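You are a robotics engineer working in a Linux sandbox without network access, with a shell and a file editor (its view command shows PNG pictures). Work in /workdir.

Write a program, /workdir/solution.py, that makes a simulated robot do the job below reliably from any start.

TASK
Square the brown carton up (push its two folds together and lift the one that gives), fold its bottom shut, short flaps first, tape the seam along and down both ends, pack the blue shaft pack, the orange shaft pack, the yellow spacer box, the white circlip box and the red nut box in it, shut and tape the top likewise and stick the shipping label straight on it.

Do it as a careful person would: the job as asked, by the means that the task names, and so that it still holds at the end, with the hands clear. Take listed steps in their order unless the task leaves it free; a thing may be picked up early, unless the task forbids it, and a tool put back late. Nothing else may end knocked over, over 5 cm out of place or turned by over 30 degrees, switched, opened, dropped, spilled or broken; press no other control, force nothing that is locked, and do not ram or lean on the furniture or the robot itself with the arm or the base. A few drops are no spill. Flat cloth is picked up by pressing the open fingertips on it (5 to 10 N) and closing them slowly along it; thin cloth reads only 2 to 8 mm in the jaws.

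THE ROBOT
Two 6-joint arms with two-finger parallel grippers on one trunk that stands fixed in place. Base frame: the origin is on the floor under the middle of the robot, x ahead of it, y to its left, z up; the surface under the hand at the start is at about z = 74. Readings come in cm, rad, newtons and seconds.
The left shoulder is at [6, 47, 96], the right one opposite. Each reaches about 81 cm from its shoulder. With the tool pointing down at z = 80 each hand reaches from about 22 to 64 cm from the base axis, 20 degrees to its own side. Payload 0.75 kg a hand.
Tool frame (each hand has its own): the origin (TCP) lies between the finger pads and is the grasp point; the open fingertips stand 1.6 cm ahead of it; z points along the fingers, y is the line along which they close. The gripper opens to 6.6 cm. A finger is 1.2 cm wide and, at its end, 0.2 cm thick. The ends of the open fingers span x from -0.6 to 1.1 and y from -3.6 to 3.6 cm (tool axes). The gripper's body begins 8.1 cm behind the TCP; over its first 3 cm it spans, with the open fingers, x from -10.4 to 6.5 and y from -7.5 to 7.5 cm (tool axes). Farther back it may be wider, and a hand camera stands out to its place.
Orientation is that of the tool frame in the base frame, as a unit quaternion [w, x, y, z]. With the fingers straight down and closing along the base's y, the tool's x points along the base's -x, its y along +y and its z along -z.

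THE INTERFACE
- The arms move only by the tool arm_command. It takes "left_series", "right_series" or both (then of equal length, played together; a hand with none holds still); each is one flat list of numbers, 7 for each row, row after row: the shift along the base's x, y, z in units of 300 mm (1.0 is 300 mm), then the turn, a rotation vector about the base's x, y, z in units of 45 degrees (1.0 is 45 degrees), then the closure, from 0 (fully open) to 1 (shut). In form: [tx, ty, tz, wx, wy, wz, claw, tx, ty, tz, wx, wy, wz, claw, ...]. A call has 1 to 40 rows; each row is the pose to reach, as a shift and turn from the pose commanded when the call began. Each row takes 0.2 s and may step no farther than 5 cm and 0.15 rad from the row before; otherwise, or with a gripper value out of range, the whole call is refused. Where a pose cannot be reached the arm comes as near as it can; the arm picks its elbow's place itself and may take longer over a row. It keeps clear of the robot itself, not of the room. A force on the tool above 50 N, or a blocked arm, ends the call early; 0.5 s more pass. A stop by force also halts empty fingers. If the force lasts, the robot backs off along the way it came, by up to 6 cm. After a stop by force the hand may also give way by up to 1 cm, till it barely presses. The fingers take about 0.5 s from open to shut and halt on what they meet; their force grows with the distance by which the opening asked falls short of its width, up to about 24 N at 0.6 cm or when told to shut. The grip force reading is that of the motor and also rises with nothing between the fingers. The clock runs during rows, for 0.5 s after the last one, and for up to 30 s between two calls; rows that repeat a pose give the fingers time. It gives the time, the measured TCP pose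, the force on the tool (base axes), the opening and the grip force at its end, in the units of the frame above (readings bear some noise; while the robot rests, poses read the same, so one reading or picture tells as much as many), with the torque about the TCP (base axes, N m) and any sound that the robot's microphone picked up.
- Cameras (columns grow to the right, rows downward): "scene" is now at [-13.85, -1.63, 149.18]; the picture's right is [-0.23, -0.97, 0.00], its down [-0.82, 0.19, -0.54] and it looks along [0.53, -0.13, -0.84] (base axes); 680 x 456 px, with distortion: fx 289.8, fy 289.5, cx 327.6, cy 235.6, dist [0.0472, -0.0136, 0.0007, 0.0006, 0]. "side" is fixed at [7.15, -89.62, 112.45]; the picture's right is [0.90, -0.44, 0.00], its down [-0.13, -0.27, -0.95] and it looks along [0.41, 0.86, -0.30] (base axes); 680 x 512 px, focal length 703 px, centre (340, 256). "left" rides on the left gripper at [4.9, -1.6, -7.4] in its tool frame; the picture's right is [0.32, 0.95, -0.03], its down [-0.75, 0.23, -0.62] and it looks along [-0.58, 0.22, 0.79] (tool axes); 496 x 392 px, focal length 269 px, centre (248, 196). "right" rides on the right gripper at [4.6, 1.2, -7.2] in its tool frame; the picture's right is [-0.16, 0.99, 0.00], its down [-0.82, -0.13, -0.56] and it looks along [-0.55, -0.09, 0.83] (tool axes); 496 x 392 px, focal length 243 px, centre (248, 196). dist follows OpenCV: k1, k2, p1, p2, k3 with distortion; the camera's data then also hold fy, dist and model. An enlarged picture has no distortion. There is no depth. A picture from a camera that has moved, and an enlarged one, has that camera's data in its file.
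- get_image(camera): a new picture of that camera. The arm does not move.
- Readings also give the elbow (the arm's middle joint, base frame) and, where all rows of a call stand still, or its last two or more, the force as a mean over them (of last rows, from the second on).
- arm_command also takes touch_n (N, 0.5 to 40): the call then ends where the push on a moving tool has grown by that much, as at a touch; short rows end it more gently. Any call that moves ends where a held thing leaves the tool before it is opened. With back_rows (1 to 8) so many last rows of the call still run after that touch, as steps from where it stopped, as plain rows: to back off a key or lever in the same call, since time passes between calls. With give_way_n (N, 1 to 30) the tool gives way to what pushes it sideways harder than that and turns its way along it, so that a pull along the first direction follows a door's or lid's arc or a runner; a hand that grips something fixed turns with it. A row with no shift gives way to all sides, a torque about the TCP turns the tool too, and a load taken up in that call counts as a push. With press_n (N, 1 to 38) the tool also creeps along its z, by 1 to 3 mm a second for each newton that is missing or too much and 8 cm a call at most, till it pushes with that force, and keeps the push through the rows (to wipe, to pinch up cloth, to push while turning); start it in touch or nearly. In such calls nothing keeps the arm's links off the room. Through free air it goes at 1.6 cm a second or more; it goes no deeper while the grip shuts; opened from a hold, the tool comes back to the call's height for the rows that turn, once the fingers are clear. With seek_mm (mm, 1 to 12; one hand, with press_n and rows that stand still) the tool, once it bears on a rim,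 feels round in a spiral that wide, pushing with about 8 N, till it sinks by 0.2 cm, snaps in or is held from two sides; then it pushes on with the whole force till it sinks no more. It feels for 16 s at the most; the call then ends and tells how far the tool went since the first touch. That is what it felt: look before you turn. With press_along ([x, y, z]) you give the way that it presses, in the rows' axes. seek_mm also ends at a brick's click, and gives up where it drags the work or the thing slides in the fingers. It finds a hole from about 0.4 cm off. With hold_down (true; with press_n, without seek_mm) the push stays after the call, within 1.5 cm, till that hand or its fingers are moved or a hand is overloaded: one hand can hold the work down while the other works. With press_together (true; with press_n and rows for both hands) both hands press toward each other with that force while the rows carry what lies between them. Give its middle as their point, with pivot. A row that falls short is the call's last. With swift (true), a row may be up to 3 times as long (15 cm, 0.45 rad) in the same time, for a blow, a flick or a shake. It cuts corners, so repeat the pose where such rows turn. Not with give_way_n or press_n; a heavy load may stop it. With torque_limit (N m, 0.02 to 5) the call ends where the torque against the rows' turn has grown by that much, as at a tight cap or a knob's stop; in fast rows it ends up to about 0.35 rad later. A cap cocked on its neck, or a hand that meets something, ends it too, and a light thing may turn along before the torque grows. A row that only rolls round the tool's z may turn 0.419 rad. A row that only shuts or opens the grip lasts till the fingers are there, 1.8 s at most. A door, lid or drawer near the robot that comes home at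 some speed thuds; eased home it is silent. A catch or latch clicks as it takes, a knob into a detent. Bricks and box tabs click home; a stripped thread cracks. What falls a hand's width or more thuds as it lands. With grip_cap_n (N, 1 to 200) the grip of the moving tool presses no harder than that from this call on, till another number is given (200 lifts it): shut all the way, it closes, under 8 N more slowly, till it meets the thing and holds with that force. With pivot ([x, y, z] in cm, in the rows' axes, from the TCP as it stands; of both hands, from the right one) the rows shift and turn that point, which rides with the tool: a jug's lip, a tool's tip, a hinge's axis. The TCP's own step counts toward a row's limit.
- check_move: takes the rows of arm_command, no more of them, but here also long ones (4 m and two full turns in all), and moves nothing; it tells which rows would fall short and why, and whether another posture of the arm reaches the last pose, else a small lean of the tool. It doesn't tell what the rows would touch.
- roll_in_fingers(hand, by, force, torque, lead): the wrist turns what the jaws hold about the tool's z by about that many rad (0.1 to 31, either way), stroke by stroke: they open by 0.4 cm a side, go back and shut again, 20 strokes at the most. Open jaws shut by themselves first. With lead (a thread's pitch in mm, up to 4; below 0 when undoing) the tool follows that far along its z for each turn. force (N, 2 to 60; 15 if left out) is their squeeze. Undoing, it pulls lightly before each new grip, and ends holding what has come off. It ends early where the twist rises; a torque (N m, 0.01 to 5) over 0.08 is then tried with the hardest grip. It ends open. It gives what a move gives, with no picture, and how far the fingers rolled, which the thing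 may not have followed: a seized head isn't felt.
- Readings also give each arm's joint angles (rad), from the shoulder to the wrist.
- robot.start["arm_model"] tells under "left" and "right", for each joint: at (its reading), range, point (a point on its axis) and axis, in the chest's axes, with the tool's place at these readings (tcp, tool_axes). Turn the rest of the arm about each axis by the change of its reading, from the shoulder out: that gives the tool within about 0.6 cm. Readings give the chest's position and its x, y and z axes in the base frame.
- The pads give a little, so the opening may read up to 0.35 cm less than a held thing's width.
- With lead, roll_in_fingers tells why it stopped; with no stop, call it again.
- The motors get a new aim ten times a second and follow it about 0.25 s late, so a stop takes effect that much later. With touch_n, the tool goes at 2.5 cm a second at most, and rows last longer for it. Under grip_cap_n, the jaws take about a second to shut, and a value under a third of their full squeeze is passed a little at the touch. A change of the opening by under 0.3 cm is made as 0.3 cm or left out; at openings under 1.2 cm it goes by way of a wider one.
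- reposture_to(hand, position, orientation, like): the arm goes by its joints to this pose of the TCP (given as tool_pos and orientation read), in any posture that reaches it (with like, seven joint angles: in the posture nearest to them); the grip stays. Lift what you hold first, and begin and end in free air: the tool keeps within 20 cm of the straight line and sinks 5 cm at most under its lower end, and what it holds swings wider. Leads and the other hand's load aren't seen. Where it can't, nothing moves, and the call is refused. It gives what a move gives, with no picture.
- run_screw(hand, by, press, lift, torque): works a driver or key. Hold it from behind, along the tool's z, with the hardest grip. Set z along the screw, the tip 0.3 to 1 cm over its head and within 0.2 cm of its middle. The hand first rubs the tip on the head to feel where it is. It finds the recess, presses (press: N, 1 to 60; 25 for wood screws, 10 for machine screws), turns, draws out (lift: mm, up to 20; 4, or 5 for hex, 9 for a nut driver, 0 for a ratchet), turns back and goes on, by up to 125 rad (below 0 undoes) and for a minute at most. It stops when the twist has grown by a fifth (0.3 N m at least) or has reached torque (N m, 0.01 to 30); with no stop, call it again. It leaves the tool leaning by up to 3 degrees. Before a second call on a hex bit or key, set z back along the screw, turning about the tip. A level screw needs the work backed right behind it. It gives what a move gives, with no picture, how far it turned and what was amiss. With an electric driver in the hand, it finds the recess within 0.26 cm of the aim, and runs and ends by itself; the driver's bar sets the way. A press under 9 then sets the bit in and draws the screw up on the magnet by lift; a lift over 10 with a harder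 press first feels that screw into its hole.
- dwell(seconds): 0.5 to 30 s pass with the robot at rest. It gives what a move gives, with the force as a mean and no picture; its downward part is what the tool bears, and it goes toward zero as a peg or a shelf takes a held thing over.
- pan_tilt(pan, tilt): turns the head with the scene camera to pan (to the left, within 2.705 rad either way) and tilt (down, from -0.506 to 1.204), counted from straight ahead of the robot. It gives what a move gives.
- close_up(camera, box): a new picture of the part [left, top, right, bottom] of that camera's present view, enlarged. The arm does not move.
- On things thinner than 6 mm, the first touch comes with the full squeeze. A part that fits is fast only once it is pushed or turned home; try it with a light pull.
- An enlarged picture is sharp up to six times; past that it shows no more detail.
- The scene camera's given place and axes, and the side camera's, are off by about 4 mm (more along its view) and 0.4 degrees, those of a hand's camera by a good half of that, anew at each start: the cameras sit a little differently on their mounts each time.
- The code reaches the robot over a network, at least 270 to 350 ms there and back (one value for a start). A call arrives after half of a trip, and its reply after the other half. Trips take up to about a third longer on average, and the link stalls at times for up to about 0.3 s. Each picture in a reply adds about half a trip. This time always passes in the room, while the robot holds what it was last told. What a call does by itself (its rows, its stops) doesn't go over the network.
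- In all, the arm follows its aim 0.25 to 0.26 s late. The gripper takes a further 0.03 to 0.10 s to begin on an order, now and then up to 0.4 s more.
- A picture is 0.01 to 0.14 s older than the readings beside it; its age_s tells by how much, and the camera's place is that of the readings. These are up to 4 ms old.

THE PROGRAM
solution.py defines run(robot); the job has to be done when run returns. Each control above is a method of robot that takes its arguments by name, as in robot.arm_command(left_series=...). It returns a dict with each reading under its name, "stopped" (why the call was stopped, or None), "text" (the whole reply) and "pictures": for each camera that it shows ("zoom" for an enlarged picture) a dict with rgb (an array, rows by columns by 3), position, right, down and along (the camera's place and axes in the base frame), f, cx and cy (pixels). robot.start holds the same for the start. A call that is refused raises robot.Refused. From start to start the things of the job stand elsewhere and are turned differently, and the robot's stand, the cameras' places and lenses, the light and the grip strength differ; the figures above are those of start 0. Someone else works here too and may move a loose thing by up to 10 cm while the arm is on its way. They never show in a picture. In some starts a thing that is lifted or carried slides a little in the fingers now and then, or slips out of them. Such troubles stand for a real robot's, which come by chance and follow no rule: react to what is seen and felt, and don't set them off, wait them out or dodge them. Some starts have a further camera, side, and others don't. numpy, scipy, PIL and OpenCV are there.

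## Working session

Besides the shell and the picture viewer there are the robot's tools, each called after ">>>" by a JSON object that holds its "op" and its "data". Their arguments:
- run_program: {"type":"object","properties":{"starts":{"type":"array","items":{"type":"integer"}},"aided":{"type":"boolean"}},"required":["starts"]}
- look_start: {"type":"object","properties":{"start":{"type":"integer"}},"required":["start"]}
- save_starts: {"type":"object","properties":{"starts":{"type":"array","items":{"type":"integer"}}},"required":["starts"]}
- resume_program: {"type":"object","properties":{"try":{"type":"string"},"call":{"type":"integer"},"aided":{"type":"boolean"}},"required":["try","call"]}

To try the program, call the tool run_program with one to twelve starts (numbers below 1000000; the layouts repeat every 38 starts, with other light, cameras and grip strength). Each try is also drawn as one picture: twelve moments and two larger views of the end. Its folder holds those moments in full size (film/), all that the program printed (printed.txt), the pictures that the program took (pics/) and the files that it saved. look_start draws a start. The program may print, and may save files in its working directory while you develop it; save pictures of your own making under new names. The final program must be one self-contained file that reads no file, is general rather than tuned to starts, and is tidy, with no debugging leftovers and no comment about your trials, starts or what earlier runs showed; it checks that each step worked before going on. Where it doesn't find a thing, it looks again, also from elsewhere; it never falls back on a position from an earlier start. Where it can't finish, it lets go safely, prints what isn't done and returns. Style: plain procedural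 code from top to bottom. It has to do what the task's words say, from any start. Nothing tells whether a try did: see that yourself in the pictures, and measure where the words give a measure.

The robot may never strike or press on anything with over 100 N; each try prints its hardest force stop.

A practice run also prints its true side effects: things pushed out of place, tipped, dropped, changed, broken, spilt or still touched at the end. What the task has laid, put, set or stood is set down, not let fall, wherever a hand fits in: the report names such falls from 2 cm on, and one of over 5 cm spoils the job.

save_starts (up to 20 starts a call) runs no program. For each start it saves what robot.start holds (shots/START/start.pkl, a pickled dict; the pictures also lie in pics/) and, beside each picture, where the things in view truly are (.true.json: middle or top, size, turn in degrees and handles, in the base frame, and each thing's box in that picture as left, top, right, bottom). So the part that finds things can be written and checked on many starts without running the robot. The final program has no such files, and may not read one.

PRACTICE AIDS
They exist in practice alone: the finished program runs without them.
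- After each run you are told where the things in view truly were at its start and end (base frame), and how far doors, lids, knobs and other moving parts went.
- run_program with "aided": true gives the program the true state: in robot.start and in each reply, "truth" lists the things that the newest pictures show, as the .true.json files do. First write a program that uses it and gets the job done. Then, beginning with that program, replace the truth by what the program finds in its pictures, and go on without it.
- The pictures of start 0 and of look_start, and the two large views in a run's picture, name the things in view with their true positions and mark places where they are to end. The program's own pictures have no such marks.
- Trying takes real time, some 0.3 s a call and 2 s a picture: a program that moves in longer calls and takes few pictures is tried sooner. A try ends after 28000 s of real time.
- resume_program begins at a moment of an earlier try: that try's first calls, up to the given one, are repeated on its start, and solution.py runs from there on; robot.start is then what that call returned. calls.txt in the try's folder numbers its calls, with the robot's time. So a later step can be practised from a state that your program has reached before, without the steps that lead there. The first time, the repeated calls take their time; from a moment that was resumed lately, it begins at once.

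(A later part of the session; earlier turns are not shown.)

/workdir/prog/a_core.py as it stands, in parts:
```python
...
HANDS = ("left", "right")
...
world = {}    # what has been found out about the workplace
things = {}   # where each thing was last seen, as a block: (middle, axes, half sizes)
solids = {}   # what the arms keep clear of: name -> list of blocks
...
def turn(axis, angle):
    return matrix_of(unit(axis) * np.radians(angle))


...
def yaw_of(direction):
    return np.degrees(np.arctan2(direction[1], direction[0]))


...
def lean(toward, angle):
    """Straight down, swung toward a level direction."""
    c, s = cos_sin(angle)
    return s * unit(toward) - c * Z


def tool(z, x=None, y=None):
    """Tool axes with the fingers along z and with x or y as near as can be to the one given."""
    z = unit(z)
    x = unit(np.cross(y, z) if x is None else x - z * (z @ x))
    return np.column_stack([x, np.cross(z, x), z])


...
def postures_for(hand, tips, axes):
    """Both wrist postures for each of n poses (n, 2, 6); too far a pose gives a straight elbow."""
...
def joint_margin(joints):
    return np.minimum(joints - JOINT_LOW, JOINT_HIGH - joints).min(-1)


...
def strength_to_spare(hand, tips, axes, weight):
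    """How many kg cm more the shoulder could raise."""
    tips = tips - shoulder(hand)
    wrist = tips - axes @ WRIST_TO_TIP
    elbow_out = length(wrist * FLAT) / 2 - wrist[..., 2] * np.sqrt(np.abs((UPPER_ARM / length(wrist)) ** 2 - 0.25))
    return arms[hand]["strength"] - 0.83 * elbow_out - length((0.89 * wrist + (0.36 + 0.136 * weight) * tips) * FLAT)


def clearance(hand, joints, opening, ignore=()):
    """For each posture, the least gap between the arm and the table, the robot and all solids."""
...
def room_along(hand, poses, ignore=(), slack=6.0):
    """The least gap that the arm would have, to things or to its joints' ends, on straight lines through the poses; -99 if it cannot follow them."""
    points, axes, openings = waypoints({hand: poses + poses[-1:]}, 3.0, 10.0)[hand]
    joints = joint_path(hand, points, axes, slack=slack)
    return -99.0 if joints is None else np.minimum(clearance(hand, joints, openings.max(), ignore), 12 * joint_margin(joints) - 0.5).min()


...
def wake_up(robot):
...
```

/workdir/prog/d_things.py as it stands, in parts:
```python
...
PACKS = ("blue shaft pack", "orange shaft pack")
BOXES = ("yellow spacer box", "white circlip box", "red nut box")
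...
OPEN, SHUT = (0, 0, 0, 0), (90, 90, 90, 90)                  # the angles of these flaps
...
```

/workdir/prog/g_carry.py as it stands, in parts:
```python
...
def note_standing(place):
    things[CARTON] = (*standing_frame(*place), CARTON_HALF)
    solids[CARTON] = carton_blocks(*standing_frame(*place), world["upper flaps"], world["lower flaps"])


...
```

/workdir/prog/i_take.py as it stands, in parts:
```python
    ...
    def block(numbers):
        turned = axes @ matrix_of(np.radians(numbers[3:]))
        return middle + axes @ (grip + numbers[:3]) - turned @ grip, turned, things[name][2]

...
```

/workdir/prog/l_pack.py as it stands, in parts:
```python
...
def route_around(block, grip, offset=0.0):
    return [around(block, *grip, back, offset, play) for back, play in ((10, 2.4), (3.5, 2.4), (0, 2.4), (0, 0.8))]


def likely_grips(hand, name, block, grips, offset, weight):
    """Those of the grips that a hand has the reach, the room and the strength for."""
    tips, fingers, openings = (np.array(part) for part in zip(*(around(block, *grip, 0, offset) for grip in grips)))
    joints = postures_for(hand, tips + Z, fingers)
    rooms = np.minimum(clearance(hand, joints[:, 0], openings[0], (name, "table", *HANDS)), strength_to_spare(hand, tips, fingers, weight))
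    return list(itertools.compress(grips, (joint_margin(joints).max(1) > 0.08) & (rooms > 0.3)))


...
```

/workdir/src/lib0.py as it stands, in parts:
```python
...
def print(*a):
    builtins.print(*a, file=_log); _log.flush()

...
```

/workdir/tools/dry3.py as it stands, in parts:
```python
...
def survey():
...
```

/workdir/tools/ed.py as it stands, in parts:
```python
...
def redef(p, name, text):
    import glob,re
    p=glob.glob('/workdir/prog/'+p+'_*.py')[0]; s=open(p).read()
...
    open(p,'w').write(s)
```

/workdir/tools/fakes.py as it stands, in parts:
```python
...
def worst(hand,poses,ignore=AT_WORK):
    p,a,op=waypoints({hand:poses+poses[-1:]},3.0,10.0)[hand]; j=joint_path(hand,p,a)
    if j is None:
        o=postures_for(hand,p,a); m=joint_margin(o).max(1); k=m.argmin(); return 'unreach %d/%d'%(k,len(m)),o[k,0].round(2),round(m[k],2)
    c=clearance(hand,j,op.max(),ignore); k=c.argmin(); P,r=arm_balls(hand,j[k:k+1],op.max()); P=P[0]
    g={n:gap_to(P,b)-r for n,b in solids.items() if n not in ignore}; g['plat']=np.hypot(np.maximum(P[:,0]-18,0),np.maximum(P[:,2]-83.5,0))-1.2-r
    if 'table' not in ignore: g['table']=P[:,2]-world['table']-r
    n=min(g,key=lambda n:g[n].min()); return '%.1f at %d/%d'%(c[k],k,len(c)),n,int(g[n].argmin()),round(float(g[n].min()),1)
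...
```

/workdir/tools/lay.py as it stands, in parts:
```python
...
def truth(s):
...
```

View /workdir/v/a.png

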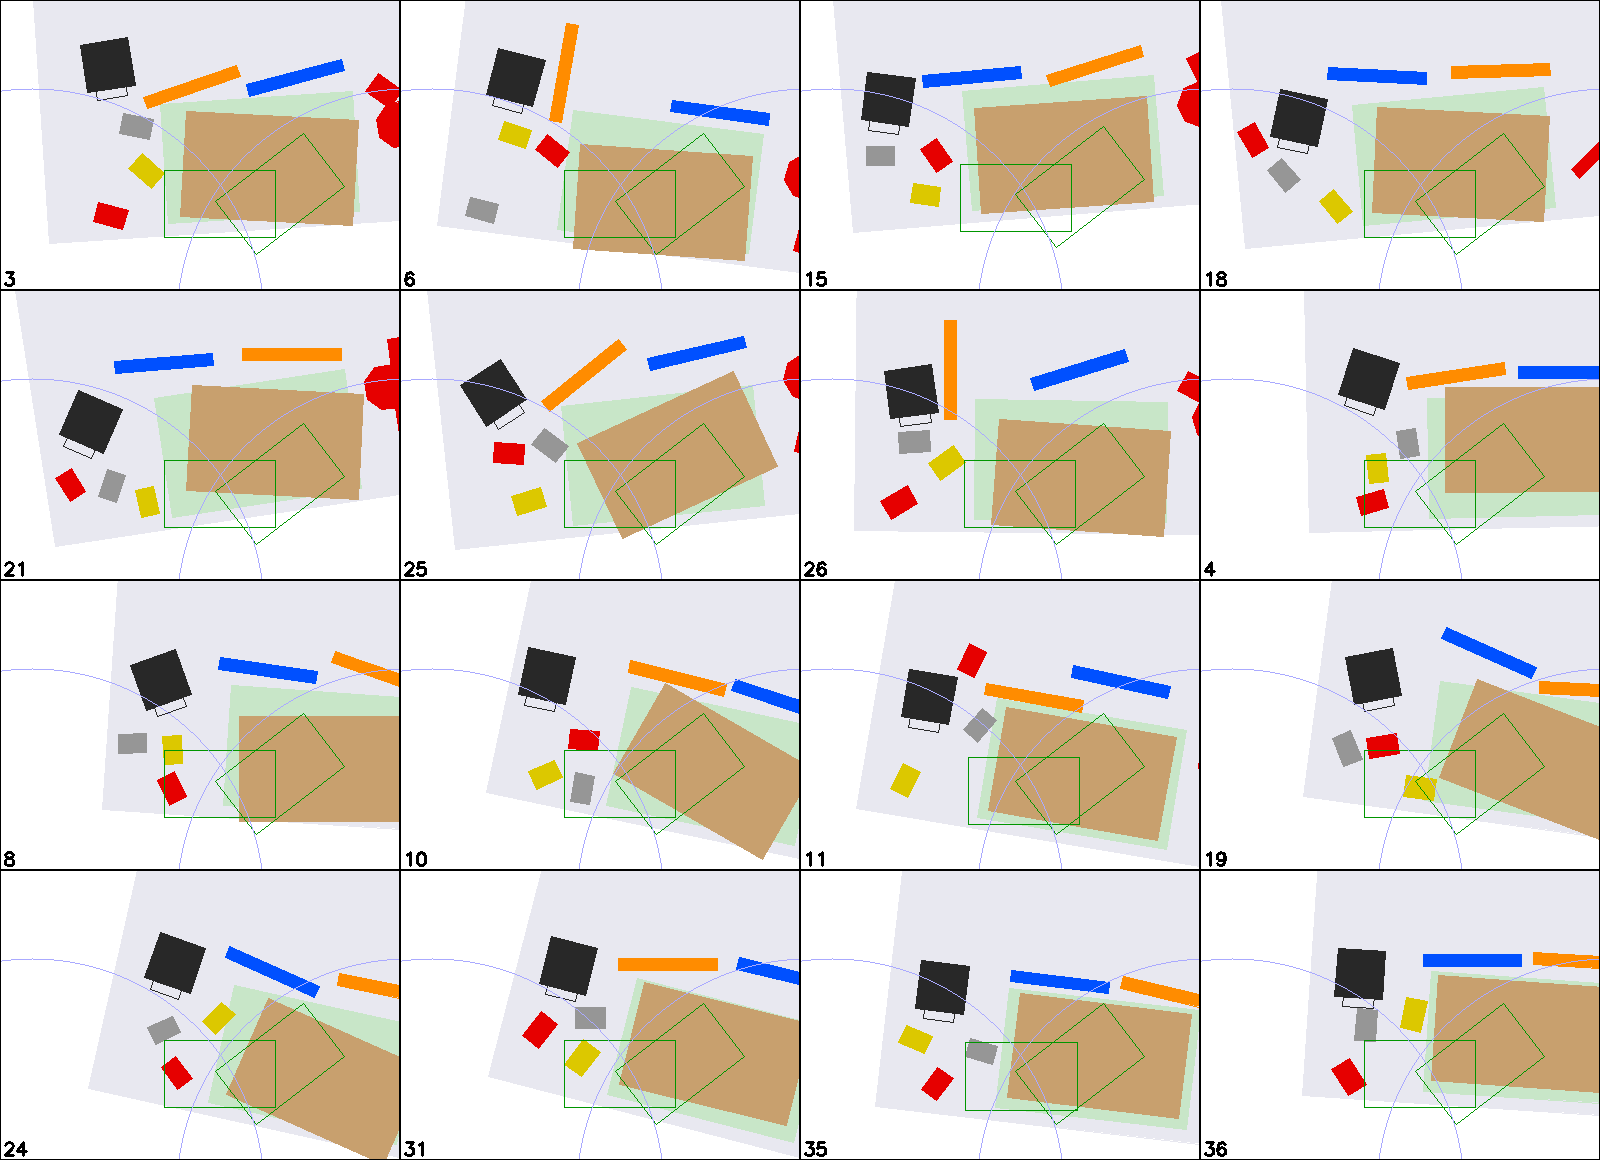

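```bash
cd /workdir; cat tools/lay.py | head -30; python3 - <<'E'
import sys; sys.path.insert(0,'tools')
from lay import truth
for s in (15,6): 
    T=truth(s)
    for n in T: print(s,n,{k:v for k,v in T[n].items() if k in('centre','size','yaw','foot_top_z')})
E
ls runs 2>/dev/null | tail -3; cat tools/env.py
```

```text
import glob,json,numpy as np,cv2
def truth(s):
    T={}
    for f in glob.glob(f'/workdir/shots/{s}/pics/*.true.json'):
        for t in json.load(open(f))['things']: T[t['name']]=t
    if 'brown carton' not in T:
        for n,sg,d in (('front bottom',1,5.1),('front top',-1,5.1),('back bottom',1,5.1),('back top',-1,5.1)):
            t=T.get(f'brown carton {n} flap')
            if t:
                a=np.array(t['axis']); a=a*np.sign(-a[1]); w=np.array([-a[1],a[0],0]); c=np.array(t['pivot'])+sg*d*w-(16*a if 'back' in n else 0)
                T['brown carton']=dict(centre=list(c),yaw=np.degrees(np.arctan2(a[1],a[0]))); break
    return T
def rect(c,a,b,yaw):
    u=np.array([np.cos(np.radians(yaw)),np.sin(np.radians(yaw))]); w=np.array([-u[1],u[0]])
    return np.array([np.array(c[:2])+i*a/2*u+j*b/2*w for i,j in((1,1),(1,-1),(-1,-1),(-1,1))])
if __name__=='__main__':
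    ims=[];k=2
    for s in range(38):
        T=truth(s); im=np.full((75*k,130*k,3),255,np.uint8)
        P=lambda p:np.int32(np.c_[(55-p[:,1])*k,(85-p[:,0])*k])
        cv2.line(im,(0,67*k),(130*k,67*k),(0,0,0)); cv2.line(im,(55*k,0),(55*k,75*k),(220,220,220))
        for y in (47,-47): cv2.circle(im,((55-y)*k,79*k),58*k,(200,200,200))
        for n,t in T.items():
            col={'blue shaft pack':(255,0,0),'orange shaft pack':(0,140,255),'yellow spacer box':(0,220,220),'white circlip box':(150,150,150),'red nut box':(0,0,255),'label feeder':(0,0,0),'shipping label':(255,0,255),'red tape gun':(80,80,200)}.get(n)
            if col: cv2.fillPoly(im,[P(rect(t['centre'],*t['size'][:2],t['yaw']))],col)
        c=T['brown carton']; u=np.array([np.cos(np.radians(c['yaw'])),np.sin(np.radians(c['yaw']))])
        cv2.polylines(im,[P(rect(np.array(c['centre'][:2])+8*u,43,26,c['yaw']))],True,(30,90,140),1)
        cv2.putText(im,f"{s} {c['centre'][0]:.0f},{c['centre'][1]:.0f} {c['yaw']:.0f}",(2,12),0,0.42,(0,0,0)); cv2.rectangle(im,(0,0),(130*k-1,75*k-1),(0,0,0))
        ims.append(im)
    ims+=[ims[0]*0+255]*4
15 brown carton {'centre': [46.7, -3.0, 75.3], 'size': [27.0, 10.1, 0.4], 'yaw': -86.0, 'foot_top_z': [75.1, 75.5]}
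15 blue shaft pack {'centre': [66.7, 12.0, 76.3], 'size': [24.6, 3.0, 2.8], 'yaw': 95.0, 'foot_top_z': [74.9, 77.7]}
15 brown carton inside {'size': [25.8, 14.8], 'yaw': -86.0}
15 orange shaft pack {'centre': [69.5, -18.8, 76.3], 'size': [24.6, 3.0, 2.8], 'yaw': -72.0, 'foot_top_z': [74.9, 77.7]}
15 yellow spacer box {'centre': [37.2, 23.6, 76.7], 'size': [7.0, 4.7, 3.5], 'yaw': 82.0, 'foot_top_z': [74.9, 78.4]}
15 white circlip box {'centre': [46.9, 34.8, 76.7], 'size': [7.0, 4.7, 3.5], 'yaw': -90.0, 'foot_top_z': [74.9, 78.4]}
15 red nut box {'centre': [47.1, 20.9, 76.7], 'size': [7.0, 4.7, 3.5], 'yaw': -145.0, 'foot_top_z': [74.9, 78.4]}
15 shipping label {'centre': [58.6, 33.3, 82.4], 'size': [7.6, 11.4, 0.0], 'yaw': -98.0, 'foot_top_z': [82.4, 82.5]}
15 brown carton back bottom flap {'centre': [38.8, -19.7, 76.3]}
15 brown carton front bottom flap {'centre': [37.6, -3.7, 75.3]}
15 brown carton left bottom flap {'centre': [37.6, 1.8, 76.0]}
15 brown carton right bottom flap {'centre': [39.6, -25.1, 75.6]}
15 brown carton back wall {'centre': [47.9, -19.0, 76.3]}
15 brown carton left wall {'centre': [46.3, 2.5, 76.0]}
15 label feeder {'centre': [61.2, 32.9, 78.7], 'size': [12.0, 11.8, 7.5], 'yaw': -98.0, 'foot_top_z': [74.9, 82.4]}
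15 brown carton right wall {'centre': [48.3, -24.5, 75.6]}
6 brown carton {'centre': [35.9, -2.7, 74.3], 'size': [27.0, 10.1, 0.4], 'yaw': -94.0, 'foot_top_z': [74.1, 74.5]}
6 blue shaft pack {'centre': [57.8, -25.1, 75.3], 'size': [24.6, 3.0, 2.8], 'yaw': -98.0, 'foot_top_z': [73.9, 76.7]}
6 brown carton inside {'size': [25.8, 14.8], 'yaw': -94.0}
6 orange shaft pack {'centre': [67.7, 14.0, 75.3], 'size': [24.6, 3.0, 2.8], 'yaw': 170.0, 'foot_top_z': [73.9, 76.7]}
6 yellow spacer box {'centre': [52.2, 26.2, 75.8], 'size': [7.1, 4.8, 3.7], 'yaw': 72.0, 'foot_top_z': [73.9, 77.7]}
6 white circlip box {'centre': [33.4, 34.5, 75.8], 'size': [7.1, 4.8, 3.7], 'yaw': -105.0, 'foot_top_z': [73.9, 77.7]}
6 red nut box {'centre': [48.3, 16.9, 75.8], 'size': [7.1, 4.8, 3.7], 'yaw': -128.0, 'foot_top_z': [73.9, 77.7]}
6 shipping label {'centre': [64.1, 26.7, 81.4], 'size': [7.6, 11.4, 0.0], 'yaw': -105.0, 'foot_top_z': [81.4, 81.5]}
6 brown carton back wall {'centre': [34.9, -18.6, 75.3]}
6 brown carton front bottom flap {'centre': [26.8, -2.1, 74.3]}
6 brown carton left wall {'centre': [36.2, 2.8, 75.0]}
6 brown carton back bottom flap {'centre': [25.8, -18.1, 75.3]}
6 brown carton front top flap {'centre': [45.0, -3.2, 74.3]}
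6 brown carton left bottom flap {'centre': [27.5, 3.4, 75.0]}
6 brown carton back top flap {'centre': [44.0, -19.2, 75.3]}
6 brown carton left top flap {'centre': [45.0, 2.3, 75.0]}
079_start2
080_start2
081_start2
# exec this: program namespace for offline work
import os,sys,glob
os.makedirs('/tmp/dry',exist_ok=True); os.chdir('/tmp/dry')
for _p in sorted(glob.glob('/workdir/prog/[a-z]_*.py'))+['/workdir/prog/dev.py']: exec(compile(open(_p).read(),_p,'exec'))
os.chdir('/workdir'); STATE=''
def note(*a): print(*map(_f,a))
def dev_view(*a,**k): pass
def load(f,state=True):
    d=pickle.load(open(f,'rb'))
    if 'view' in d: d['view']['rgb']=cv2.imdecode(d['view']['rgb'],1)
    if state:
        for k in ('arms','world','solids','things','DEV','link'): globals()[k].clear(); globals()[k].update(d.get(k,{}))
    return d
def mont(ims,cols,scale=1,out='/workdir/v/a.png'):
    ims=[cv2.resize(i,None,fx=scale,fy=scale,interpolation=cv2.INTER_AREA if scale<1 else cv2.INTER_LINEAR) for i in ims]; h=max(i.shape[0] for i in ims); w=max(i.shape[1] for i in ims)
    M=np.zeros((h*((len(ims)-1)//cols+1),w*cols,3),np.uint8)
    for k,i in enumerate(ims): M[k//cols*h:k//cols*h+i.shape[0],k%cols*w:k%cols*w+i.shape[1]]=i if i.ndim==3 else i[...,None]
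    cv2.imwrite(out,M[...,::-1])
def draw(view,parts,col=(0,255,0),im=None):
    im=view['rgb'].copy() if im is None else im
    cv2.drawContours(im,cv2.findContours(silhouette(view,parts),cv2.RETR_LIST,cv2.CHAIN_APPROX_NONE)[0],-1,col,1); return im
```

```bash
cd /workdir && cat > /tmp/q.py <<'E'
def job(robot):
    wake_up(robot); survey(); world['lower flaps']=SHUT; world['upper flaps']=(-13,-15,-9,-15); note_standing(world['packing place']+[0.7,0,0])
    for b in BOXES: solids.pop(b)
    name=max(PACKS,key=lambda n:things[n][0][1]); blk=things[name]
    print(name,blk[0].round(1),round(yaw_of(blk[1][:,0])))
    G=list(itertools.product((0, 180), (-12,0, 12, 24, 36, 48), range(-27, 28, 9)))
    for hand,end,d in itertools.product(HANDS,(1,-1),(1.5,5,8)):
        off=end*(12.3-d)
        r=[(room_along(hand,route_around(blk,g,off),(name,'table',*HANDS)),g) for g in G]
        b=max(r)
        if b[0]>-50: print('  ',hand,end,d,round(b[0],1),b[1],worst(hand,route_around(blk,b[1],off),(name,'table',*HANDS)), 'mincross',min([abs(g[2]) for q,g in r if q>0.3],default=None))
E
python3 tools/dry3.py /tmp/q.py 3 6 15 18 21 25 26
```

```text
orange shaft pack [64.2  7.1 76.3] -71
   left 1 8 0.1 (0, 48, 27) ('1.5 at 5/8', 'brown carton', 23, 1.5) mincross None
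   left -1 1.5 1.8 (0, 24, 27) ('1.8 at 0/8', 'brown carton', 8, 1.8) mincross 9
   left -1 5 2.9 (0, 36, 27) ('2.9 at 6/8', 'white shipping label', 3, 2.9) mincross 0
   left -1 8 2.4 (0, 36, 18) ('2.5 at 6/8', 'white shipping label', 15, 2.5) mincross 9
3 ok 7 5 0.5
orange shaft pack [67.7 14.  75.3] -10
   left 1 8 -4.0 (0, 48, -27) ('-4.0 at 5/8', 'white shipping label', 15, -4.0) mincross None
   left -1 1.5 2.1 (0, 36, -27) ('2.1 at 1/8', 'brown carton', 12, 2.1) mincross 0
   left -1 5 1.3 (0, 24, 9) ('1.3 at 6/8', 'white shipping label', 2, 1.3) mincross 9
   left -1 8 0.0 (0, 36, 9) ('0.0 at 6/8', 'brown carton', 23, 0.0) mincross None
6 ok 7 5 0.5
blue shaft pack [66.7 12.  76.3] -85
   left -1 1.5 1.5 (180, 0, -27) ('1.5 at 6/8', 'white shipping label', 6, 1.5) mincross 18
   left -1 5 1.1 (180, 0, -27) ('2.7 at 6/8', 'white shipping label', 18, 2.7) mincross 18
   left -1 8 1.3 (0, 12, 27) ('3.0 at 6/8', 'white shipping label', 17, 3.0) mincross 18
15 ok 6 5 0.4
blue shaft pack [66.9 10.7 76.3] -93
   left -1 1.5 -0.7 (0, 0, 27) ('-0.7 at 6/8', 'white shipping label', 7, -0.7) mincross None
   left -1 5 0.3 (180, 0, -27) ('1.9 at 6/8', 'white shipping label', 11, 1.9) mincross 27
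   left -1 8 0.6 (180, -12, -27) ('0.9 at 6/8', 'white shipping label', 18, 0.9) mincross 27
18 ok 7 5 0.5
blue shaft pack [67.6 14.1 74.7] -85
   left -1 1.5 0.4 (180, 0, -18) ('0.9 at 6/8', 'white shipping label', 11, 0.9) mincross 18
   left -1 5 0.7 (0, 0, 27) ('1.0 at 6/8', 'white shipping label', 12, 1.0) mincross 18
   left -1 8 1.2 (180, -12, -27) ('1.2 at 5/8', 'white shipping label', 11, 1.2) mincross 18
21 ok 7 5 0.5
orange shaft pack [64.6  9.  76.2] -51
   left 1 8 -0.0 (0, 48, 18) ('0.8 at 4/8', 'brown carton', 23, 0.8) mincross None
   left -1 1.5 1.4 (0, 12, 9) ('1.4 at 6/8', 'white shipping label', 17, 1.4) mincross 0
   left -1 5 1.5 (180, -12, -9) ('2.5 at 0/8', 'brown carton', 11, 2.5) mincross 0
   left -1 8 1.9 (0, 36, 9) ('1.9 at 3/8', 'white shipping label', 17, 1.9) mincross 0
25 ok 8 5 0.5
orange shaft pack [66.  17.5 75.8] 0
   left 1 5 -3.5 (0, 48, -18) ('-3.5 at 6/8', 'white shipping label', 15, -3.5) mincross None
   left 1 8 -2.0 (0, 48, 0) ('-2.0 at 4/8', 'white shipping label', 3, -2.0) mincross None
   left -1 1.5 0.1 (0, 36, -27) ('0.1 at 6/8', 'white shipping label', 0, 0.1) mincross None
   left -1 5 -0.9 (0, 24, 18) ('-0.9 at 6/8', 'white shipping label', 2, -0.9) mincross None
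   left -1 8 -0.5 (0, 24, 18) ('-0.5 at 6/8', 'white shipping label', 2, -0.5) mincross None
26 ok 7 5 0.5
```

```bash
cd /workdir && cat tools/ed.py && cat > /tmp/e1.py <<'E'
exec(open('/workdir/tools/ed.py').read())
redef('l','leaning_fingers','''@functools.cache
def leaning_fingers(end, slant, sideways):
    return turn(Z, end) @ turn(X, sideways) @ tool(lean(X, slant), x=-X)
''') if 0 else None
redef('l','likely_grips','''def likely_grips(hand, name, block, grips, offset, weight):
    """Those of the grips that a hand has the reach, the strength and the room for."""
    fingers = block[1] @ np.array([leaning_fingers(*grip) for grip in grips])
    tips = block[0] + offset * block[1][:, 0] + 0.4 * Z - fingers[:, :, 2] / fingers[:, 2:, 2] / 2
    joints = postures_for(hand, tips, fingers)
    fit = (joint_margin(joints).max(1) > 0.08) & (strength_to_spare(hand, tips, fingers, weight) > 0.3)
    if fit.any():
        fit[fit] = clearance(hand, joints[fit, 0], 2 * block[2][1] + 1, (name, "table", *HANDS)) > 0.2
    return list(itertools.compress(grips, fit))
''')
E
python3 /tmp/e1.py; grep -n "def likely_grips" -A9 prog/l_pack.py | head -3
```

```text
def sub(p, *pairs):
    import glob
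    p=glob.glob('/workdir/prog/'+p+'_*.py')[0] if len(p)==1 else p; s=open(p).read()
    for a,b in zip(pairs[::2],pairs[1::2]):
        assert s.count(a)==1,(p,a,s.count(a)); s=s.replace(a,b)
    open(p,'w').write(s)
def redef(p, name, text):
    import glob,re
    p=glob.glob('/workdir/prog/'+p+'_*.py')[0]; s=open(p).read()
    m=re.search(r'^def '+name+r'\(.*?(?=\n\n\n|\n?\Z)',s,re.S|re.M); assert m,name
    s=s[:m.start()]+text.strip('\n')+s[m.end():] if text else s[:m.start()].rstrip('\n')+s[m.end():]
    open(p,'w').write(s)
47:def likely_grips(hand, name, block, grips, offset, weight):
48-    """Those of the grips that a hand has the reach, the strength and the room for."""
49-    fingers = block[1] @ np.array([leaning_fingers(*grip) for grip in grips])
```

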